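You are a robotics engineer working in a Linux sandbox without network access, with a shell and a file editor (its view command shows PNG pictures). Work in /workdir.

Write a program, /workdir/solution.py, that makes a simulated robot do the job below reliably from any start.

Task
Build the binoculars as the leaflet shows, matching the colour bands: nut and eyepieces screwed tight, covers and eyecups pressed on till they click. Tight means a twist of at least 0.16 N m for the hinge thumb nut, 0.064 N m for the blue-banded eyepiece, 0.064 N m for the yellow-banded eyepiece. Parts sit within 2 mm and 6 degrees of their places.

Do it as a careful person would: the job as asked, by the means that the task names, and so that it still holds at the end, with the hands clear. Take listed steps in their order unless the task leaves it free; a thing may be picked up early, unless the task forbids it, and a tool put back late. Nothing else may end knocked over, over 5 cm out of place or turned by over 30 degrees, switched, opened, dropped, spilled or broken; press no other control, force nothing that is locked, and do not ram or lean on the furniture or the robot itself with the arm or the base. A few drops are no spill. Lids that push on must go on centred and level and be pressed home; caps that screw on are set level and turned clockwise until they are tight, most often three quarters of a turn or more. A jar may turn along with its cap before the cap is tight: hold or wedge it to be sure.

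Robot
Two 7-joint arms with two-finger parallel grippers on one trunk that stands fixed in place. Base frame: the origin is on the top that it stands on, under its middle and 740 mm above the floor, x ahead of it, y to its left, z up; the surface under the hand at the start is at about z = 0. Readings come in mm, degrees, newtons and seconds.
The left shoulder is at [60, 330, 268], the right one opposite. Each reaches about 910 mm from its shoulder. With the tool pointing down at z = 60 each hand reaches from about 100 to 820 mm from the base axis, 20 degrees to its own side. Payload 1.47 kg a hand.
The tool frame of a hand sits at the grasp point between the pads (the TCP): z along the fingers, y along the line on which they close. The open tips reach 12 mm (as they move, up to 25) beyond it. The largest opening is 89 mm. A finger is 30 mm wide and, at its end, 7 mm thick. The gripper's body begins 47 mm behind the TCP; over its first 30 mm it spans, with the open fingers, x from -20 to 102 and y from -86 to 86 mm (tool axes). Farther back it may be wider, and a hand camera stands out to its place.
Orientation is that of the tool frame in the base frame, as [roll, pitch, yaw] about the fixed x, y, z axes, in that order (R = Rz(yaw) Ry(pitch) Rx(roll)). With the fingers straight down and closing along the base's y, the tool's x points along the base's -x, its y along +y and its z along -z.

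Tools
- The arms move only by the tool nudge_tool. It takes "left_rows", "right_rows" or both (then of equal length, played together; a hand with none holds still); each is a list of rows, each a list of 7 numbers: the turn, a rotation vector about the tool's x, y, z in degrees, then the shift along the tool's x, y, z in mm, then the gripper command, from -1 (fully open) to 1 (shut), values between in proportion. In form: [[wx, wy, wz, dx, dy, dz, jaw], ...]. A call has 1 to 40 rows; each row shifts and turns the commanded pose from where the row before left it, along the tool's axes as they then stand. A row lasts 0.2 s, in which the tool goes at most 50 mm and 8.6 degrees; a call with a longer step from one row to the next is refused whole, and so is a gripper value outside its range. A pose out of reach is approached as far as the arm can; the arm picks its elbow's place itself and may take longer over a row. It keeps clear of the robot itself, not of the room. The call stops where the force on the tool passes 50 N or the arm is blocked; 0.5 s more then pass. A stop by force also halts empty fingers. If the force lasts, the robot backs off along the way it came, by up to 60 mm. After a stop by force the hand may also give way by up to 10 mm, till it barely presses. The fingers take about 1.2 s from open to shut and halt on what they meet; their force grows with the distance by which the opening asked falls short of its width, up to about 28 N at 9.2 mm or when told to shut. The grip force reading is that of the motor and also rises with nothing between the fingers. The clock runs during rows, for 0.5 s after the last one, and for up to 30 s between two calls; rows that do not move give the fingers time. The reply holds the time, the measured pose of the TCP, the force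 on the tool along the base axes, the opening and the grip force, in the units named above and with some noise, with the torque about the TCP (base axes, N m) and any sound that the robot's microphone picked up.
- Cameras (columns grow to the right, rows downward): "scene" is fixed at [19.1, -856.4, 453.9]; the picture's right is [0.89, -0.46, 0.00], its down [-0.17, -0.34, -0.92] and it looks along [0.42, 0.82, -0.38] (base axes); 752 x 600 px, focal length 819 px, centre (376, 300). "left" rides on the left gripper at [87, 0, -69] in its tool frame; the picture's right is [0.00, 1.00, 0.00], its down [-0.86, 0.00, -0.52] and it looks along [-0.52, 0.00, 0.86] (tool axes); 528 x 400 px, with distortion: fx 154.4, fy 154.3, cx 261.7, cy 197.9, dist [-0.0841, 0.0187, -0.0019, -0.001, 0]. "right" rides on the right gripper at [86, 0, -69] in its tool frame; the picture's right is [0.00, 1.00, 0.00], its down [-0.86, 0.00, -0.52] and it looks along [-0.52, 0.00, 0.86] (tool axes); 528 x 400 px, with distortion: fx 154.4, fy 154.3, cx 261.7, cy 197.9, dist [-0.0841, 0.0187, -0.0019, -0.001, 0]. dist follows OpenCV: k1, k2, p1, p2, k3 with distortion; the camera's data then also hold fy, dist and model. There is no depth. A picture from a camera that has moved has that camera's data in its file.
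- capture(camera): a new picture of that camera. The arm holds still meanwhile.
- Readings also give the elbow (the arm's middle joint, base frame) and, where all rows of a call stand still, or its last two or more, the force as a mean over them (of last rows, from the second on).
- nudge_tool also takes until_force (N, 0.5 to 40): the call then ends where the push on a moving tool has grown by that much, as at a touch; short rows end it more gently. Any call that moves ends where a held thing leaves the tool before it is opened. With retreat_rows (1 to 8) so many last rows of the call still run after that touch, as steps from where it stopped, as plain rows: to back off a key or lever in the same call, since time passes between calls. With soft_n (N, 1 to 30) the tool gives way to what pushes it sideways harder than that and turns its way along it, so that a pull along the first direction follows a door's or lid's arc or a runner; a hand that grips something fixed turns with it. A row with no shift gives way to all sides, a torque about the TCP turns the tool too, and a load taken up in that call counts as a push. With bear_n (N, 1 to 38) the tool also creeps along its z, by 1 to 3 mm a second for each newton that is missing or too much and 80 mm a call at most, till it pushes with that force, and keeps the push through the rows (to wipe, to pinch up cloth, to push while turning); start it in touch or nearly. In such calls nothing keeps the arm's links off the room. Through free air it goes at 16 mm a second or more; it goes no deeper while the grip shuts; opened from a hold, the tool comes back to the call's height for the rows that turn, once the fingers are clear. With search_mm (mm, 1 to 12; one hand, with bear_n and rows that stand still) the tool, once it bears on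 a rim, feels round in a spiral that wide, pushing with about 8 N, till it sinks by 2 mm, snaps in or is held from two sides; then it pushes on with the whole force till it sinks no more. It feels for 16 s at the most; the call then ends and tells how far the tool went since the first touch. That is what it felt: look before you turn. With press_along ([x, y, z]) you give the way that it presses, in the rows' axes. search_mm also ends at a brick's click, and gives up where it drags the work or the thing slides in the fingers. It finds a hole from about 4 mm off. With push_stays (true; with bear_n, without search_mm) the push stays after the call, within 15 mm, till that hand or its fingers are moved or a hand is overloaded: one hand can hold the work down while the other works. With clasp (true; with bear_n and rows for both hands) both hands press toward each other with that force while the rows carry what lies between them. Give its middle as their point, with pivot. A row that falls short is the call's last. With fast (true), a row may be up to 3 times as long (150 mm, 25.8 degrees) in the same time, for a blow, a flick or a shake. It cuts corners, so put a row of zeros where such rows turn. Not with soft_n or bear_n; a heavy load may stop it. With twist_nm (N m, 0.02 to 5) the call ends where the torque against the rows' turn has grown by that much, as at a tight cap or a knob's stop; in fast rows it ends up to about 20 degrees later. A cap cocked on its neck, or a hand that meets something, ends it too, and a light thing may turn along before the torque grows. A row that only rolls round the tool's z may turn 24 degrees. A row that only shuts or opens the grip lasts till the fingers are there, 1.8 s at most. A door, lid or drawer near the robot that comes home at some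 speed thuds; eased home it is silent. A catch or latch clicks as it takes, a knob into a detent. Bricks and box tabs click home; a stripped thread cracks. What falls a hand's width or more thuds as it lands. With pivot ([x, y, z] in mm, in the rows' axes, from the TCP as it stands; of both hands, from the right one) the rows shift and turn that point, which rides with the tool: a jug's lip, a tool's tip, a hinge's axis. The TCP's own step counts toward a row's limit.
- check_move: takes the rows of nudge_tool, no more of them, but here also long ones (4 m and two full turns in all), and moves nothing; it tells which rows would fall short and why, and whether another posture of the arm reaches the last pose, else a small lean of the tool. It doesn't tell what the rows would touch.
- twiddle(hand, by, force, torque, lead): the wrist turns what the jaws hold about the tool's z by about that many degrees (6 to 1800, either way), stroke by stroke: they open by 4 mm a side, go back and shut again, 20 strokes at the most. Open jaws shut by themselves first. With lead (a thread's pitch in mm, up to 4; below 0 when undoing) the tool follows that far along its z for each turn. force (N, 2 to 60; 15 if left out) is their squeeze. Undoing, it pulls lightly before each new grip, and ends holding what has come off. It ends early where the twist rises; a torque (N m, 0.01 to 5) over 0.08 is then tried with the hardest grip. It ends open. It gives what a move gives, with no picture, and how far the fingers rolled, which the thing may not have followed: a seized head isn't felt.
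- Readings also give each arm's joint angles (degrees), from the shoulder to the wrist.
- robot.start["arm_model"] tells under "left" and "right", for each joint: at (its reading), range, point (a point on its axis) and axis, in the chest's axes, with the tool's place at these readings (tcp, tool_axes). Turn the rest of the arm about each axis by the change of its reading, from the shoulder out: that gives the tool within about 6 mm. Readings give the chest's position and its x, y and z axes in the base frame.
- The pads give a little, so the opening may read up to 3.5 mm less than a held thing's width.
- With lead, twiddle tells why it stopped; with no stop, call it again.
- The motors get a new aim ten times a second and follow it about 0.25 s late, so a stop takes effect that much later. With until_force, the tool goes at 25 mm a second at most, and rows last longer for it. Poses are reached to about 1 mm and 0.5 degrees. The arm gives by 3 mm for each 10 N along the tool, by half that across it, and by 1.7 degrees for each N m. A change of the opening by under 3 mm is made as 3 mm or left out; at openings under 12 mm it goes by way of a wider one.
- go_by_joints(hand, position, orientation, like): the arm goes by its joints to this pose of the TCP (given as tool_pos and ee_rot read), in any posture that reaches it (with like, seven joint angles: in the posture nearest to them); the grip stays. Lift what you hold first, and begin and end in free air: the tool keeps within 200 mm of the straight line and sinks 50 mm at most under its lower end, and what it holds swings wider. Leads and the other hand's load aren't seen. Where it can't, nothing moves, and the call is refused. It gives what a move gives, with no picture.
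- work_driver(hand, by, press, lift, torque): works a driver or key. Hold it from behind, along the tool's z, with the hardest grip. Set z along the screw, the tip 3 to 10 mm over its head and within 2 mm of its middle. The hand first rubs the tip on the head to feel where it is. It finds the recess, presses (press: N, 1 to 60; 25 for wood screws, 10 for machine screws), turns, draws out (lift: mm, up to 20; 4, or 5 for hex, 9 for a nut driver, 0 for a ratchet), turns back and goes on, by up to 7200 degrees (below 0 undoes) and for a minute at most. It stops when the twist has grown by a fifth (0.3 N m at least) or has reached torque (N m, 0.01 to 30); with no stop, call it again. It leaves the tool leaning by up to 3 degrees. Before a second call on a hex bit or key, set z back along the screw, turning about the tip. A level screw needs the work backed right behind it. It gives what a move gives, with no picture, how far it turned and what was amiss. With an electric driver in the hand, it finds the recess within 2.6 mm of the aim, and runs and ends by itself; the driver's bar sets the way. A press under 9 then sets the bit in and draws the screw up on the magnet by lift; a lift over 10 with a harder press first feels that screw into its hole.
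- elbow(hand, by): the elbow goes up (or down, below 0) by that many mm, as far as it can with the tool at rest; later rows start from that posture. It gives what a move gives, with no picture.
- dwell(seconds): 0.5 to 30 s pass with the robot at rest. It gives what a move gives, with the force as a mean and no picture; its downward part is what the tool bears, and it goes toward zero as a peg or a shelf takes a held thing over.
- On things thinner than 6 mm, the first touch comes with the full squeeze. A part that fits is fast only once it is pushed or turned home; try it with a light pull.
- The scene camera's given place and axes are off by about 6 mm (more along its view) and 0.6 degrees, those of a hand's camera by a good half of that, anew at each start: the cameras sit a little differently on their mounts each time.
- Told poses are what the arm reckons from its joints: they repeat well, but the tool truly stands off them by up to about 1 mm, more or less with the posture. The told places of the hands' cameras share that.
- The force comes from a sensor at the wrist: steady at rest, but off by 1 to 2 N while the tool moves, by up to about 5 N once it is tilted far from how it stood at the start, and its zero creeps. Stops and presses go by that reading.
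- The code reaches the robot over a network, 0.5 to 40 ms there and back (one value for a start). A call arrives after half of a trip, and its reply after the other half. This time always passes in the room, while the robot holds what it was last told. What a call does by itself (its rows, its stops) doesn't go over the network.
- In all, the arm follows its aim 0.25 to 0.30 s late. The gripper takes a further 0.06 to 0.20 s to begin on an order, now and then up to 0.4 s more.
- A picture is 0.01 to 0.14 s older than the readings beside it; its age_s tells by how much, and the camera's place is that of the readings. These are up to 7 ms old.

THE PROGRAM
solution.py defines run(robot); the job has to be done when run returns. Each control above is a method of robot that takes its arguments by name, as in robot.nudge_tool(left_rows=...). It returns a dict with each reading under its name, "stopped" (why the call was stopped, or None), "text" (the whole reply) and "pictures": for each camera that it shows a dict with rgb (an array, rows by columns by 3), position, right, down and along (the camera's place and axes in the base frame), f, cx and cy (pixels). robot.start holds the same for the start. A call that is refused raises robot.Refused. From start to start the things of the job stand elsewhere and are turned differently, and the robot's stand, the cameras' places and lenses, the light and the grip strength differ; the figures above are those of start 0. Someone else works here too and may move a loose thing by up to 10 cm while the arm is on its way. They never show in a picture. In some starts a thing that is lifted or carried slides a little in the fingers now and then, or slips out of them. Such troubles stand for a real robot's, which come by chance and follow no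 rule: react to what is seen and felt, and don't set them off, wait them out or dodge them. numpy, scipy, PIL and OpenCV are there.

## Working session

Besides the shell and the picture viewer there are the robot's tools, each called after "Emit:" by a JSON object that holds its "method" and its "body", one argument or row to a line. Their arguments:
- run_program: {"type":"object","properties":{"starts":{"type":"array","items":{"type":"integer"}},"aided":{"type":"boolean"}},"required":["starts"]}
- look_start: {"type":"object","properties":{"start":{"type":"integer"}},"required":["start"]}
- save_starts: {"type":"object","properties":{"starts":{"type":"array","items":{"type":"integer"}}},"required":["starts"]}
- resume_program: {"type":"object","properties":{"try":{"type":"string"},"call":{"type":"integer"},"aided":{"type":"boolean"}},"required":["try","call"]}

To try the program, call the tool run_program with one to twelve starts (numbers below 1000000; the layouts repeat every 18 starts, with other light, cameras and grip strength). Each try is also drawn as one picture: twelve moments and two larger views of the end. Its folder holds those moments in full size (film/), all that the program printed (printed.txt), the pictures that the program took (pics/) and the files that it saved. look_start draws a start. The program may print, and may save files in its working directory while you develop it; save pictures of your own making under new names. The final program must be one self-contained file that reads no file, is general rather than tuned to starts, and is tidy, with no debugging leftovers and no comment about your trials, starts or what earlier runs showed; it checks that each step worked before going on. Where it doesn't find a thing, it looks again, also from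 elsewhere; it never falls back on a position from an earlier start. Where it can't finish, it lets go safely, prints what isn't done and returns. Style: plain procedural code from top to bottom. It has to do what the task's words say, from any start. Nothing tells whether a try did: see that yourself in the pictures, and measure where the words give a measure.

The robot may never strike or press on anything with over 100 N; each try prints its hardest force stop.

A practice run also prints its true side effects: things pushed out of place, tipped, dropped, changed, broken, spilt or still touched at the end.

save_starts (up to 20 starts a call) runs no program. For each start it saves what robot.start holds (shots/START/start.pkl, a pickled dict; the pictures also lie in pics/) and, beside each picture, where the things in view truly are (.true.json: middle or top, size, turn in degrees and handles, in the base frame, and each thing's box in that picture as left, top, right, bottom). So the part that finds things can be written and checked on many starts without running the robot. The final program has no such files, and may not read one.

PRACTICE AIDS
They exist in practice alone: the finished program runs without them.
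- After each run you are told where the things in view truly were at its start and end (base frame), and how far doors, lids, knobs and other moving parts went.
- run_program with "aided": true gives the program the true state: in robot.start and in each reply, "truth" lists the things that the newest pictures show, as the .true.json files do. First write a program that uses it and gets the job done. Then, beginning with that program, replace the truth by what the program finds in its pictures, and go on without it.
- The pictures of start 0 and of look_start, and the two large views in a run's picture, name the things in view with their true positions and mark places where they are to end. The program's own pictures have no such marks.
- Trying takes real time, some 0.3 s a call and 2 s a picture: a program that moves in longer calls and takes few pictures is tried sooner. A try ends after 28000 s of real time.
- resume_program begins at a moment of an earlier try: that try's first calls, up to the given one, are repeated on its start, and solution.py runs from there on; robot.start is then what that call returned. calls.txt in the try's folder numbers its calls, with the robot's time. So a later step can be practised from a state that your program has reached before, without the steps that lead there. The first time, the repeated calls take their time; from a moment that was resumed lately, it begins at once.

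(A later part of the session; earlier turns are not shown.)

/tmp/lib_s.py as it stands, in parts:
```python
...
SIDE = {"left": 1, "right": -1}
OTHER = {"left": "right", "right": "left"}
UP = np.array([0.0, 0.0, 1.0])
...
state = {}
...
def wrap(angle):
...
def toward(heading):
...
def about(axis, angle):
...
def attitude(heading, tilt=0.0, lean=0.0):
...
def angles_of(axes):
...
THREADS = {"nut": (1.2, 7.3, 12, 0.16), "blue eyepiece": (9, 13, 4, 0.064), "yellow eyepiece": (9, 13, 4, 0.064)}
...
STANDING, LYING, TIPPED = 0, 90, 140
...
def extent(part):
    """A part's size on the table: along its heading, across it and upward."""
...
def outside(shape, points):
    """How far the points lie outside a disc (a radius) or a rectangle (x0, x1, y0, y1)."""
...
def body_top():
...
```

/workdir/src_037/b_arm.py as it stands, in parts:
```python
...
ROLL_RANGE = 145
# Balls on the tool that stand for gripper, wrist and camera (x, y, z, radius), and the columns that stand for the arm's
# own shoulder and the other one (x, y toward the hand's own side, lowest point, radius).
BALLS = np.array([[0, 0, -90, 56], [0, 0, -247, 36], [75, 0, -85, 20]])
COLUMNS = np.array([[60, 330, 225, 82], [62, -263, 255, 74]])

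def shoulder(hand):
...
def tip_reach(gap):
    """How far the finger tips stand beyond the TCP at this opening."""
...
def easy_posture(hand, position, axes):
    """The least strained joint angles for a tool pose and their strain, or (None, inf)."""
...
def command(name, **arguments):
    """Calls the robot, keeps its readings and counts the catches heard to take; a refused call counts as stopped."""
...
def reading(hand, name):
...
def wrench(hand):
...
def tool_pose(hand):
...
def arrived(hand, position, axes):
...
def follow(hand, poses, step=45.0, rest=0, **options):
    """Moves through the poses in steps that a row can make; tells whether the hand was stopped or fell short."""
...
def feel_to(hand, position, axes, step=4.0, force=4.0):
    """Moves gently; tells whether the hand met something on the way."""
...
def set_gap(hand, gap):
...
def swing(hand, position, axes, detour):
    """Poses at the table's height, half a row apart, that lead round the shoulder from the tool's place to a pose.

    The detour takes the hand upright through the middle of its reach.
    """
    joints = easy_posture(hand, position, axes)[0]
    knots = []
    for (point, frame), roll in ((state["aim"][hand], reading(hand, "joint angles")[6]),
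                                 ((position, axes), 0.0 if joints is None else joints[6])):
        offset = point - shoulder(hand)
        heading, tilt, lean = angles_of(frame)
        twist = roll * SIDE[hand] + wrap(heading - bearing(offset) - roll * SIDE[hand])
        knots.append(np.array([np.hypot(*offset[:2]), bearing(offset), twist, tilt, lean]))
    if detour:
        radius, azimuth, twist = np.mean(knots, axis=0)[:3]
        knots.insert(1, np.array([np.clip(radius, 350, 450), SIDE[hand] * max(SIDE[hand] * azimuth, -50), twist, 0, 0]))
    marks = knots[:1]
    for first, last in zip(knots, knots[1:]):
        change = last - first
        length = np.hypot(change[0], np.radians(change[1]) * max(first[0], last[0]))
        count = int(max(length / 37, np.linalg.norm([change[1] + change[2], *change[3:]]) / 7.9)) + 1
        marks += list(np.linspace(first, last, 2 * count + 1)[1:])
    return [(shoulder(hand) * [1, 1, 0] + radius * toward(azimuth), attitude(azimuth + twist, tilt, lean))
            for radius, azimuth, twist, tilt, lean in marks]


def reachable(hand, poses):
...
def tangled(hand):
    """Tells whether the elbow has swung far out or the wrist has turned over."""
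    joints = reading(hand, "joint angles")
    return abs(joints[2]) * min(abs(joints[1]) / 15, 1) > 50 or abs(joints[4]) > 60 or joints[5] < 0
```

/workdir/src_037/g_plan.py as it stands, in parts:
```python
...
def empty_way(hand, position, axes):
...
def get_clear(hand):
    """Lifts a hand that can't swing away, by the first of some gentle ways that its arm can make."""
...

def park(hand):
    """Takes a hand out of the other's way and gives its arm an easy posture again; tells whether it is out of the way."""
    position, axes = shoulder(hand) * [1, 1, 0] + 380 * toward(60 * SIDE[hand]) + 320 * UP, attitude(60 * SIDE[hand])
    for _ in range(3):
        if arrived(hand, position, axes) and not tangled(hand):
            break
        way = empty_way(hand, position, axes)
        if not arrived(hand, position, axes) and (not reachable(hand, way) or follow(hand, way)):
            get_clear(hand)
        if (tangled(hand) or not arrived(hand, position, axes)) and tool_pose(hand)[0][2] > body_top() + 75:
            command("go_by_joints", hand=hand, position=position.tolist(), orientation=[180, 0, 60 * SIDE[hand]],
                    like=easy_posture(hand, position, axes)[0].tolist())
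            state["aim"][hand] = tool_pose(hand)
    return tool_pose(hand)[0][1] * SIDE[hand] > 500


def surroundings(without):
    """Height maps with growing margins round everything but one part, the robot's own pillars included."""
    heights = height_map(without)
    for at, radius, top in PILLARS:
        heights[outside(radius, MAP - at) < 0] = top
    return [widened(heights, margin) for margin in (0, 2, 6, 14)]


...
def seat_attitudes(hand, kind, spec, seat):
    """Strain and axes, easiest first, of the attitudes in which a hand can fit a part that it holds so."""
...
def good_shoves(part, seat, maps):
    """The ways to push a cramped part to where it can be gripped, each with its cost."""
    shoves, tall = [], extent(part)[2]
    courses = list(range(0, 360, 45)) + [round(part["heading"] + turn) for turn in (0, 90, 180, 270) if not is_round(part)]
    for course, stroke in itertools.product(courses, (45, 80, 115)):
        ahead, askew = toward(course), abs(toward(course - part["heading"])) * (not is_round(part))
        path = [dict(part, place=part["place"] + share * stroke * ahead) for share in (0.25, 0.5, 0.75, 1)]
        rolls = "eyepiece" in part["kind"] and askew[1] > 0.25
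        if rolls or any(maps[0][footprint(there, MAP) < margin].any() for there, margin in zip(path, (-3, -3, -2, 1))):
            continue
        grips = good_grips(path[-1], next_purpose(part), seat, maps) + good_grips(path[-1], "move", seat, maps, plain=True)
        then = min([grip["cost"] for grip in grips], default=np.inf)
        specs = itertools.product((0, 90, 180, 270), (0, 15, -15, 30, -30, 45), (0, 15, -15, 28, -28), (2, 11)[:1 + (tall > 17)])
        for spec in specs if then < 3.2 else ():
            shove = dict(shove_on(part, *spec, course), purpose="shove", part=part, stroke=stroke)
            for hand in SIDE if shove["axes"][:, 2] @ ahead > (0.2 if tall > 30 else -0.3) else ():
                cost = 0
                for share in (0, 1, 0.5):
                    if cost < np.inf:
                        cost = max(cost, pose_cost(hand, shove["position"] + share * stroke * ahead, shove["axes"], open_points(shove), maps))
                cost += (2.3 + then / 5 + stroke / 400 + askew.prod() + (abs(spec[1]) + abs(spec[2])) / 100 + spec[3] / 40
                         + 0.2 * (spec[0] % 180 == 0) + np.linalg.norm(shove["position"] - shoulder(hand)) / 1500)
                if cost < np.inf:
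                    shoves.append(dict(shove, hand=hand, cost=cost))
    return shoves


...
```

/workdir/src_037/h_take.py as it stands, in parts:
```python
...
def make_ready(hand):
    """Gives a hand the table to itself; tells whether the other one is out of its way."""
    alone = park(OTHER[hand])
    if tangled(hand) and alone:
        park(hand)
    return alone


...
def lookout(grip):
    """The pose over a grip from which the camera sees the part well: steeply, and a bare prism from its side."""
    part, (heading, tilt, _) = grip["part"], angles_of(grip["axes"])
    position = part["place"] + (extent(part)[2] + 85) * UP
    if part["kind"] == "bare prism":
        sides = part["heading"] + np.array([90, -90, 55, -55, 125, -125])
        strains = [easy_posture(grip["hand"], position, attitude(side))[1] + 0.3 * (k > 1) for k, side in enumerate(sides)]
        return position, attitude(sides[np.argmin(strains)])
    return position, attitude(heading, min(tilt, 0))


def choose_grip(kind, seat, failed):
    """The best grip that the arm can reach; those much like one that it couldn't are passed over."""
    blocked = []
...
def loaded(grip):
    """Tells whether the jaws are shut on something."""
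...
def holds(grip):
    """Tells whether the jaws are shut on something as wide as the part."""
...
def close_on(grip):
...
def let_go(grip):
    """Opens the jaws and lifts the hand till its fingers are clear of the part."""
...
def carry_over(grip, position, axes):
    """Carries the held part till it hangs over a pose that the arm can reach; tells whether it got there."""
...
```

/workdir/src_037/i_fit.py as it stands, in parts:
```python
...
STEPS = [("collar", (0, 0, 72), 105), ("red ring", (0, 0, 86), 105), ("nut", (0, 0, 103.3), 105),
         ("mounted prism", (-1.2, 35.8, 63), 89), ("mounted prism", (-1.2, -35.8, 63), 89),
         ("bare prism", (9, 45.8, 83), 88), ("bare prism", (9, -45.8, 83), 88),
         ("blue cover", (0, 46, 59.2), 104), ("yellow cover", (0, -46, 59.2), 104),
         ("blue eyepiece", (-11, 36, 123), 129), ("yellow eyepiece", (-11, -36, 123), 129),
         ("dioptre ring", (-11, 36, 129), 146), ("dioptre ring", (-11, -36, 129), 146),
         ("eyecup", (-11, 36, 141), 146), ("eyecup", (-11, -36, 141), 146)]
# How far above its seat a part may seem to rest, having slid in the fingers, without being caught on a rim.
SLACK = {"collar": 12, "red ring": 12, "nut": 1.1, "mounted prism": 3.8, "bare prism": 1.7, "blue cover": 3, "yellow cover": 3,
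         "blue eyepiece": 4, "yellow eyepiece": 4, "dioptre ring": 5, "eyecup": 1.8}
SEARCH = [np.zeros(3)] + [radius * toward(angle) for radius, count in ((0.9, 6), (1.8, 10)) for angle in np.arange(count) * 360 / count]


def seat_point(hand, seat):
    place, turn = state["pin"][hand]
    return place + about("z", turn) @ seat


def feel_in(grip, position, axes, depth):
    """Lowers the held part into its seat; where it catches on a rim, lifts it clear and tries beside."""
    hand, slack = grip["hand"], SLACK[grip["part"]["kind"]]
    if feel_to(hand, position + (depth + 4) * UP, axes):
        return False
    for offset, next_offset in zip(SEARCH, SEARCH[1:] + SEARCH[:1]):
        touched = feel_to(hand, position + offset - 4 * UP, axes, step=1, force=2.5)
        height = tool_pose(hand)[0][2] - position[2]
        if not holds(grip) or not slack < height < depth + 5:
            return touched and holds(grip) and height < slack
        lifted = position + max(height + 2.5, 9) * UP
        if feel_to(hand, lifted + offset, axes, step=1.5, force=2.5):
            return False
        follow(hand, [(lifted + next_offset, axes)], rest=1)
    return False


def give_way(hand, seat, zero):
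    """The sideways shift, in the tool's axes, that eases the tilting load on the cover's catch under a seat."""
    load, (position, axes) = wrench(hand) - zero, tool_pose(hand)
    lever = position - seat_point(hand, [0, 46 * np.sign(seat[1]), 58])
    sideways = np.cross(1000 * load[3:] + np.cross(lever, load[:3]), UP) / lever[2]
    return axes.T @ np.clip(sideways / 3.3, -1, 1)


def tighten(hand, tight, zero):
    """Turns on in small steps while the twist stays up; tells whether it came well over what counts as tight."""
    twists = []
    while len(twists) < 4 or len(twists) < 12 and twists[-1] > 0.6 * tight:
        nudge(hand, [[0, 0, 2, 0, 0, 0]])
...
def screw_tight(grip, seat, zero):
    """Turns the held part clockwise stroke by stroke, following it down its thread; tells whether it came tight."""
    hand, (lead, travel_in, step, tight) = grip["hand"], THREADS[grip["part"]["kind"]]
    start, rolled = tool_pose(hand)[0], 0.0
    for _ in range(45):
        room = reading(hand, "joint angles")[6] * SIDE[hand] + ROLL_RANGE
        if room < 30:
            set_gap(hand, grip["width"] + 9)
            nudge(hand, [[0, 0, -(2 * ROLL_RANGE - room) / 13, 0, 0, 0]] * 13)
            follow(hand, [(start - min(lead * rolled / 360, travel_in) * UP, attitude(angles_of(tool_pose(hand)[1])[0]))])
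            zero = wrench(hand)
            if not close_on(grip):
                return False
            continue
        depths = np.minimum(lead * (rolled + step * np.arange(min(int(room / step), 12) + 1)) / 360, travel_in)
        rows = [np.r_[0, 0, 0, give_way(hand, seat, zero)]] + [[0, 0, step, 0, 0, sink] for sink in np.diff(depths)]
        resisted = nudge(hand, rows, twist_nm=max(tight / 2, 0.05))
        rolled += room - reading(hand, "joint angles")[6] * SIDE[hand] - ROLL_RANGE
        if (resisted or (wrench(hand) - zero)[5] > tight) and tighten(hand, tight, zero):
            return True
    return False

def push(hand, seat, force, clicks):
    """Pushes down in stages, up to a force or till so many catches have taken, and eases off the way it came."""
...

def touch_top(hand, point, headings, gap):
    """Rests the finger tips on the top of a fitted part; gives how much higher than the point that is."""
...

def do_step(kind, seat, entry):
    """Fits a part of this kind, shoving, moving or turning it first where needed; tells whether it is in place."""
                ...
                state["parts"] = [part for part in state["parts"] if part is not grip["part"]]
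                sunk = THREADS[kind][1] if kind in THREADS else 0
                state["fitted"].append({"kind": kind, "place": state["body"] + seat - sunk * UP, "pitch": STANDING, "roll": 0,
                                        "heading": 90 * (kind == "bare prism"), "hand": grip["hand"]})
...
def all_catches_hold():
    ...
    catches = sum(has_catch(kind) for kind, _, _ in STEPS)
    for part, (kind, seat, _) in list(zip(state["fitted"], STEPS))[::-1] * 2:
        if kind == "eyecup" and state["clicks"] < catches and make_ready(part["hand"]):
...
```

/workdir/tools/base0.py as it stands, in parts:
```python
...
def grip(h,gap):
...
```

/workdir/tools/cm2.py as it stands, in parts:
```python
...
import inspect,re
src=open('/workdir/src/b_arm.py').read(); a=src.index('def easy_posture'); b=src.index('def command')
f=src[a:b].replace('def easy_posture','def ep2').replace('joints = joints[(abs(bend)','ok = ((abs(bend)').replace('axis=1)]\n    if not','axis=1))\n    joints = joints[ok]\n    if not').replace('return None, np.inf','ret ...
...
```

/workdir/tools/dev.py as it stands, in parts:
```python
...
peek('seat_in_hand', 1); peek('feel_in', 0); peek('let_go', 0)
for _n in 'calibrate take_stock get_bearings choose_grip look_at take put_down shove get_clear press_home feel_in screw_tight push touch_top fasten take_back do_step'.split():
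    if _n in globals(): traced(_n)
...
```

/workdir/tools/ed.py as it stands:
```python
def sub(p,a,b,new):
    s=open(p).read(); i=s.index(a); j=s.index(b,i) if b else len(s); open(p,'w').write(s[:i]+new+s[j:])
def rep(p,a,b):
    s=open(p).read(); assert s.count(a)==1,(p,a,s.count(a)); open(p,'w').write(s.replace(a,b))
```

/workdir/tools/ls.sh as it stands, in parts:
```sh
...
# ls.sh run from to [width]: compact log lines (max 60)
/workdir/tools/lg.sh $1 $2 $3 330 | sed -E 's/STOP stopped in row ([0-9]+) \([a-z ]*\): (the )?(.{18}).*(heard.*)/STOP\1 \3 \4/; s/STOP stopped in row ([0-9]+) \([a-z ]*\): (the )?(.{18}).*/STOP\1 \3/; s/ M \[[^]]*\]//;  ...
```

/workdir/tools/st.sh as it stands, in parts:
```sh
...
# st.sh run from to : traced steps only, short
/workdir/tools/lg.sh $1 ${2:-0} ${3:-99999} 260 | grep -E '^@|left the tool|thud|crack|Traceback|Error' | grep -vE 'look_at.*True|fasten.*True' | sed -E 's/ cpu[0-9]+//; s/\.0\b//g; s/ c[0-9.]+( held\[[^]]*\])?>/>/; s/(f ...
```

View /workdir/v/a.png

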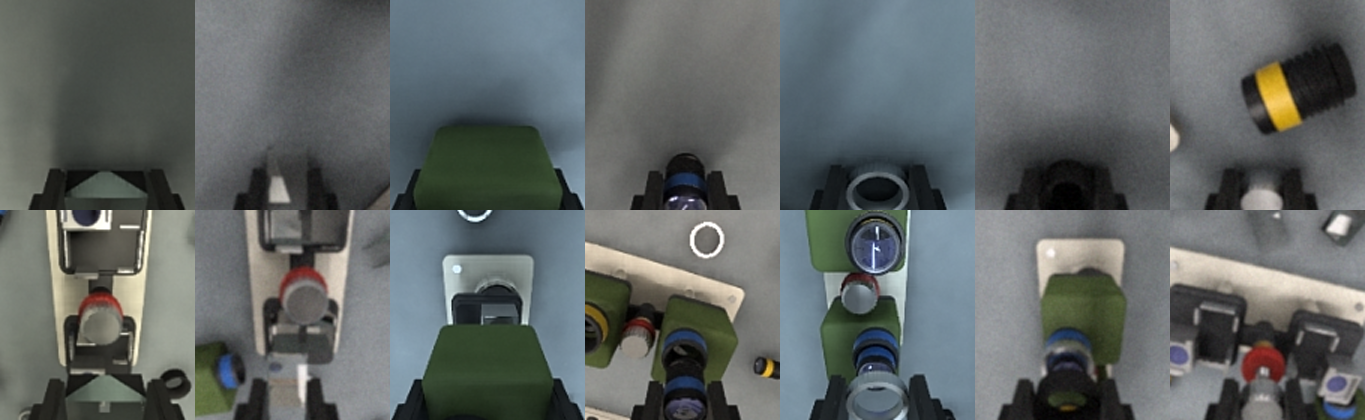

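```bash
cd /workdir
cat > /tmp/p.py <<'E'
import sys; sys.path.insert(0,'/workdir/tools')
from ed import sub,rep
B='/workdir/src/b_arm.py'; G='/workdir/src/g_plan.py'; H='/workdir/src/h_take.py'; I='/workdir/src/i_fit.py'
rep(B,'''# Balls on the tool that stand for gripper, wrist and camera (x, y, z, radius), and the columns that stand for the arm's
# own shoulder and the other one (x, y toward the hand's own side, lowest point, radius).''',
'''# Balls on the tool that stand for gripper, wrist and camera (x, y, z, radius), and the columns that stand for the two
# shoulders and the parked arm's first link (x, y toward the hand's own side, lowest point, radius).''')
rep(B,'COLUMNS = np.array([[60, 330, 225, 82], [62, -263, 255, 74]])','COLUMNS = np.array([[60, 330, 225, 82], [60, -330, 225, 82], [134, -361, 225, 59]])')
rep(B,'''    The detour takes the hand upright through the middle of its reach.
''','''    They don't bulge out toward the back wall. The detour takes the hand upright through the middle of its reach.
''')
rep(B,'''    return [(shoulder(hand) * [1, 1, 0] + radius * toward(azimuth), attitude(azimuth + twist, tilt, lean))
            for radius, azimuth, twist, tilt, lean in marks]''',
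'''    ahead = max(state["aim"][hand][0][0], position[0], 430) - shoulder(hand)[0]
    return [(shoulder(hand) * [1, 1, 0] + min(radius, ahead / max(toward(azimuth)[0], 0.1)) * toward(azimuth),
             attitude(azimuth + twist, tilt, lean)) for radius, azimuth, twist, tilt, lean in marks]''')
rep(B,'''    """Tells whether the elbow has swung far out or the wrist has turned over."""
    joints = reading(hand, "joint angles")
    return abs(joints[2]) * min(abs(joints[1]) / 15, 1) > 50 or abs(joints[4]) > 60 or joints[5] < 0''',
'''    """Tells whether the shoulder is turned back, the elbow has swung far out or the wrist has turned over."""
    joints = reading(hand, "joint angles")
    return joints[0] < -100 or abs(joints[2]) * min(abs(joints[1]) / 15, 1) > 50 or abs(joints[4]) > 60 or joints[5] < 0''')
s=open(G).read(); a=s.index('def park(hand):'); b=s.index('def surroundings(')
s=s[:a]+'''def park(hand, tuck):
    """Takes a hand to its side of the table, its shoulder turned back by an angle; tells whether it is out of the way."""
    position, axes = shoulder(hand) * [1, 1, 0] + 470 * toward(60 * SIDE[hand]) + 320 * UP, attitude(60 * SIDE[hand])
    posture = easy_posture(hand, position, axes)[0] + [-tuck, 0, tuck, 0, 0, 0, 0]
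    for _ in range(3):
        if not arrived(hand, position, axes):
            way = empty_way(hand, position, axes)
            if not reachable(hand, way) or follow(hand, way):
                get_clear(hand)
        if abs(reading(hand, "joint angles") - posture).max() < 20 and arrived(hand, position, axes):
            break
        if tool_pose(hand)[0][2] > body_top() + 75:
            command("go_by_joints", hand=hand, position=position.tolist(), orientation=[180, 0, 60 * SIDE[hand]], like=posture.tolist())
            state["aim"][hand] = tool_pose(hand)
    return tool_pose(hand)[0][1] * SIDE[hand] > 500


'''+s[b:]
open(G,'w').write(s)
rep(H,'''    alone = park(OTHER[hand])
    if tangled(hand) and alone:
        park(hand)''','''    alone = park(OTHER[hand], tuck=52)
    if tangled(hand) and alone:
        park(hand, tuck=0)''')
rep(H,'''    """The pose over a grip from which the camera sees the part well: steeply, and a bare prism from its side."""
    part, (heading, tilt, _) = grip["part"], angles_of(grip["axes"])
    position = part["place"] + (extent(part)[2] + 85) * UP
    if part["kind"] == "bare prism":
        sides = part["heading"] + np.array([90, -90, 55, -55, 125, -125])
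        strains = [easy_posture(grip["hand"], position, attitude(side))[1] + 0.3 * (k > 1) for k, side in enumerate(sides)]
        return position, attitude(sides[np.argmin(strains)])
    return position, attitude(heading, min(tilt, 0))
''','''    """The pose over a grip from which the camera sees the part well: steeply, and a bare prism from its side.

    Where the arm has no room for that, the hand looks from a little behind and above the grip itself.
    """
    part, (heading, tilt, _) = grip["part"], angles_of(grip["axes"])
    position = part["place"] + (extent(part)[2] + 85) * UP
    choices = [(0, position, attitude(heading, min(tilt, 0)))]
    if part["kind"] == "bare prism":
        choices = [(0.3 * (abs(side) != 90), position, attitude(part["heading"] + side)) for side in (90, -90, 55, -55, 125, -125)]
    choices.append((0.6, position - 20 * UP - 70 * grip["axes"][:, 2] * [1, 1, 0], grip["axes"]))
    return min(choices, key=lambda choice: choice[0] + easy_posture(grip["hand"], *choice[1:])[1])[1:]
''')
s=open(I).read()
a=s.index('# How far above its seat'); b=s.index('def give_way(')
s=s[:a]+'''# How far above its seat a part may seem to rest, having slid in the fingers, without being caught on a rim.
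SLACK = {"collar": 12, "red ring": 12, "nut": 1.1, "mounted prism": 3.8, "bare prism": 1.7, "blue cover": 20, "yellow cover": 20,
         "blue eyepiece": 6.3, "yellow eyepiece": 6.3, "dioptre ring": 7, "eyecup": 1.8}
# Where the finger tips rest on a fitted part: x and z from its seat, their opening, and the hand's heading or its opposite.
TOPS = {"collar": (0, 14, 13, 90), "red ring": (0, 10, 16, 90), "nut": (0, 6.7, 14, 90), "mounted prism": (-15, 20, 0, 90),
        "bare prism": (0, 20, 0, 90), "blue cover": (0, 52, 45, 41), "yellow cover": (0, 52, 45, -41),
        "blue eyepiece": (0, 23, 14, 90), "yellow eyepiece": (0, 23, 14, 90), "dioptre ring": (0, 9, 28, 90), "eyecup": (0, 18, 24, 90)}
SEARCH = ([np.zeros(3)] + [0.9 * toward(angle) for angle in (225, 345, 105, 165, 285, 45)]
          + [1.7 * toward(225 + 108 * k) for k in range(10)])


def seat_point(hand, seat):
    place, turn = state["pin"][hand]
    return place + about("z", turn) @ seat


def has_catch(kind):
    return "cover" in kind or kind == "eyecup"


def travel(kind):
    return THREADS[kind][1] if kind in THREADS else 0


def feel_in(grip, position, axes, depth):
    """Lowers the held part into its seat, trying beside where it catches on a rim; tells whether it got in."""
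    hand, slack = grip["hand"], SLACK[grip["part"]["kind"]]
    if feel_to(hand, position + (depth + 4) * UP, axes):
        return False
    for offset, next_offset in zip(SEARCH, SEARCH[1:] + SEARCH[:1]):
        touched = feel_to(hand, position + offset - 4 * UP, axes, step=1, force=2.5)
        touch = tool_pose(hand)[0]
        if not holds(grip) or not slack < touch[2] - position[2] < depth + 5:
            return touched and holds(grip) and touch[2] - position[2] < slack
        if feel_to(hand, touch + 9 * UP, axes, step=1.5, force=2.5):
            return False
        follow(hand, [((position + next_offset) * [1, 1, 0] + (touch[2] + 9) * UP, axes)], rest=1)
    return False


'''+s[b:]
a=s.index('def touch_top('); b=s.index('def do_step(')
s=s[:a]+'''def touch_top(hand, kind, seat):
    """Rests the finger tips on the top of a part in its seat; gives how much higher than a fitted one it stands."""
    x, z, gap, heading = TOPS[kind]
    position = seat_point(hand, seat + [x, 0, z]) + tip_reach(gap) * UP
    axes = attitude(min((heading, heading + 180), key=lambda side: easy_posture(hand, position, attitude(side))[1]
                        + abs(wrap(side - angles_of(tool_pose(hand)[1])[0])) / 360))
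    set_gap(hand, gap)
    way = empty_way(hand, position + 24 * UP, axes)
    if reachable(hand, way) and not follow(hand, way) and not feel_to(hand, position + 5 * UP, axes, step=3):
        feel_to(hand, position - 6 * UP, axes, step=1, force=2.5)
    return tool_pose(hand)[0][2] - position[2]


def back_off(hand):
    position, axes = tool_pose(hand)
    for _ in range(2):
        if not follow(hand, [(position + 3 * UP, axes), (position + 45 * UP, axes)], step=15):
            break


def press_home(hand, kind, seat, clicks):
    """Feels a part's top and, while a click is missing, presses on it; gives how much too high it stood."""
    for _ in range(3):
        height = touch_top(hand, kind, seat)
        if abs(height) < 4:
            push(hand, seat, 40, clicks)
        back_off(hand)
        if state["clicks"] >= clicks or abs(height) >= 4:
            break
    return height


def grip_again(grip, position, axes):
    hand = grip["hand"]
    set_gap(hand, grip["gap"])
    if not follow(hand, empty_way(hand, position + 45 * UP, axes)) and not feel_to(hand, position, axes, step=3) and close_on(grip):
        return True
    let_go(grip)
    return False


def comes_off(grip, clear):
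    """Pulls the held part lightly upward, past the height at which it is clear of its seat; tells whether it followed."""
    position, axes = tool_pose(grip["hand"])
    return not feel_to(grip["hand"], position + max(clear - position[2], 10) * UP, axes, step=1.5, force=2.5) and holds(grip)


def fit_held(grip, seat, entry):
    """Brings the held part to its seat, fastens it and feels how it stands; tells whether it is fitted.

    A part that isn't right is taken off again if it is loose, and else fastened once more.
    """
    hand, kind, depth = grip["hand"], grip["part"]["kind"], entry - seat[2]
    for _, axes in seat_attitudes(hand, kind, grip["spec"], seat):
        position = seat_point(hand, seat) - axes @ grip["held"][0]
        if holds(grip):
            there = carry_over(grip, position, axes)
            if there or not loaded(grip) and outside(20, tool_pose(hand)[0] - position) < 0:
                break
    else:
        return False
    zero, clicks = wrench(hand), state["clicks"] + has_catch(kind)
    seated = holds(grip) and feel_in(grip, position, axes, depth)
    for attempt in range(3):
        if not seated and loaded(grip) and comes_off(grip, position[2] + depth + 4):
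            return False
        tight = kind not in THREADS or holds(grip) and screw_tight(grip, seat, zero)
        if seated and has_catch(kind) and tool_pose(hand)[0][2] < position[2] + 3:
            push(hand, seat, 18 if "cover" in kind else 5, clicks)
        let_go(grip)
        height = press_home(hand, kind, seat, clicks)
        if tight and abs(height) < 2.2 and (state["clicks"] >= clicks or not has_catch(kind) or attempt == 2):
            return True
        if attempt == 2 or height < -4 or not grip_again(grip, position + (height - travel(kind)) * UP, axes):
            return False
        seated = False


'''+s[b:]
open(I,'w').write(s)
rep(I,'''                sunk = THREADS[kind][1] if kind in THREADS else 0
                state["fitted"].append({"kind": kind, "place": state["body"] + seat - sunk * UP, "pitch": STANDING, "roll": 0,''',
'''                state["fitted"].append({"kind": kind, "place": state["body"] + seat - travel(kind) * UP, "pitch": STANDING, "roll": 0,''')
rep(I,'''    for _ in range(45):
        room =''','''    for _ in range(60):
        if lead * rolled / 360 > travel_in + 2 * lead:
            break
        room =''')
rep(I,'''    for part, (kind, seat, _) in list(zip(state["fitted"], STEPS))[::-1] * 2:''','''    for part, (kind, seat, _) in list(zip(state["fitted"], STEPS))[::-1]:''')
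rep(I,'''        park(hand)
    print(''','''        park(hand, tuck=0)
    print(''')
rep('/workdir/tools/dev.py',"touch_top fasten take_back do_step","touch_top grip_again comes_off fit_held do_step")
E
python3 /tmp/p.py && ./mk.sh && grep -n "park(" src/*.py; sed -i 's/|take_back|put_down|look_at)) </|fit_held|grip_again|comes_off|put_down|look_at)) </' tools/ls.sh; sed -i 's/feel_in|screw_tight|fasten|take_back|put_down/feel_in|screw_tight|fit_held|grip_again|comes_off|put_down/; s/fasten.\*True/fit_held.*True/' tools/st.sh
```

```text
1667 solution.py
src/g_plan.py:76:def park(hand, tuck):
src/h_take.py:23:    alone = park(OTHER[hand], tuck=52)
src/h_take.py:25:        park(hand, tuck=0)
src/i_fit.py:238:        park(hand, tuck=0)
```

```bash
cd /workdir; python3 - <<'E'
import sys; sys.path.insert(0,'/workdir/tools')
from ed import rep
rep('/workdir/src/i_fit.py','axes, step=1.5, force=2.5) and holds(grip)\n','axes, step=1.5, force=2.5) and loaded(grip)\n')
E
./mk.sh; cd tools; timeout 500 python3 plan2.py 2>&1 | grep -E "NONE|c[4-9]\.|^(3|15|16) " | cut -c1-150
```

```text
1667 solution.py
3 bare prism [243. -23.] h99: l move (180, 0, 12, 5, 0) c3.3  room205 0s
3 blue eyepiece [176. 346.] h53: r move (270, -30, 0, 1.5, 0) c3.7  room33 2s
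3 dioptre ring [313. -74.] h0: l move (270, -30, 0, 1.5, 0) c3.1  room146 0s
15 mounted prism [190.  62.] h143: r move (180, 15, 0, (10.0), -7) c3.4  room120 3s
15 bare prism [339.  92.] h42: l move (0, 0, 12, 5, 7) c3.5  room265 1s
15 dioptre ring [114. 253.] h0: r shove (90, -30, -15, 2, 225) c4.1 115 room54 2s
16 collar [172. 252.] h0: r seat (195, 0, 0, 1.5, 0) c1.8  room19 0s
16 bare prism [239. 231.] h176: r move (0, 0, 12, 5, 0) c3.3  room38 0s
16 blue cover [ 99. 209.] h155: r move (180, -15, 0, 15, 0) c3.1  room35 0s
16 blue eyepiece [185. 367.] h119: l move (270, -30, 0, (11.900000000000002), 0) c3.8  room68 2s
16 dioptre ring [264. -17.] h0: l shove (270, -30, 0, 2, 0) c3.3 80 room130 3s
```

```bash
cd /workdir; python3 - <<'E'
import sys; sys.path.insert(0,'/workdir/tools')
from ed import rep
rep('/workdir/src/g_plan.py','''        rolls = "eyepiece" in part["kind"] and askew[1] > 0.25
        if rolls or any(''','''        risky = "eyepiece" in part["kind"] and askew[1] > 0.25 or path[-1]["place"][0] < 55
        if risky or any(''')
E
./mk.sh
```

```text
1667 solution.py
```

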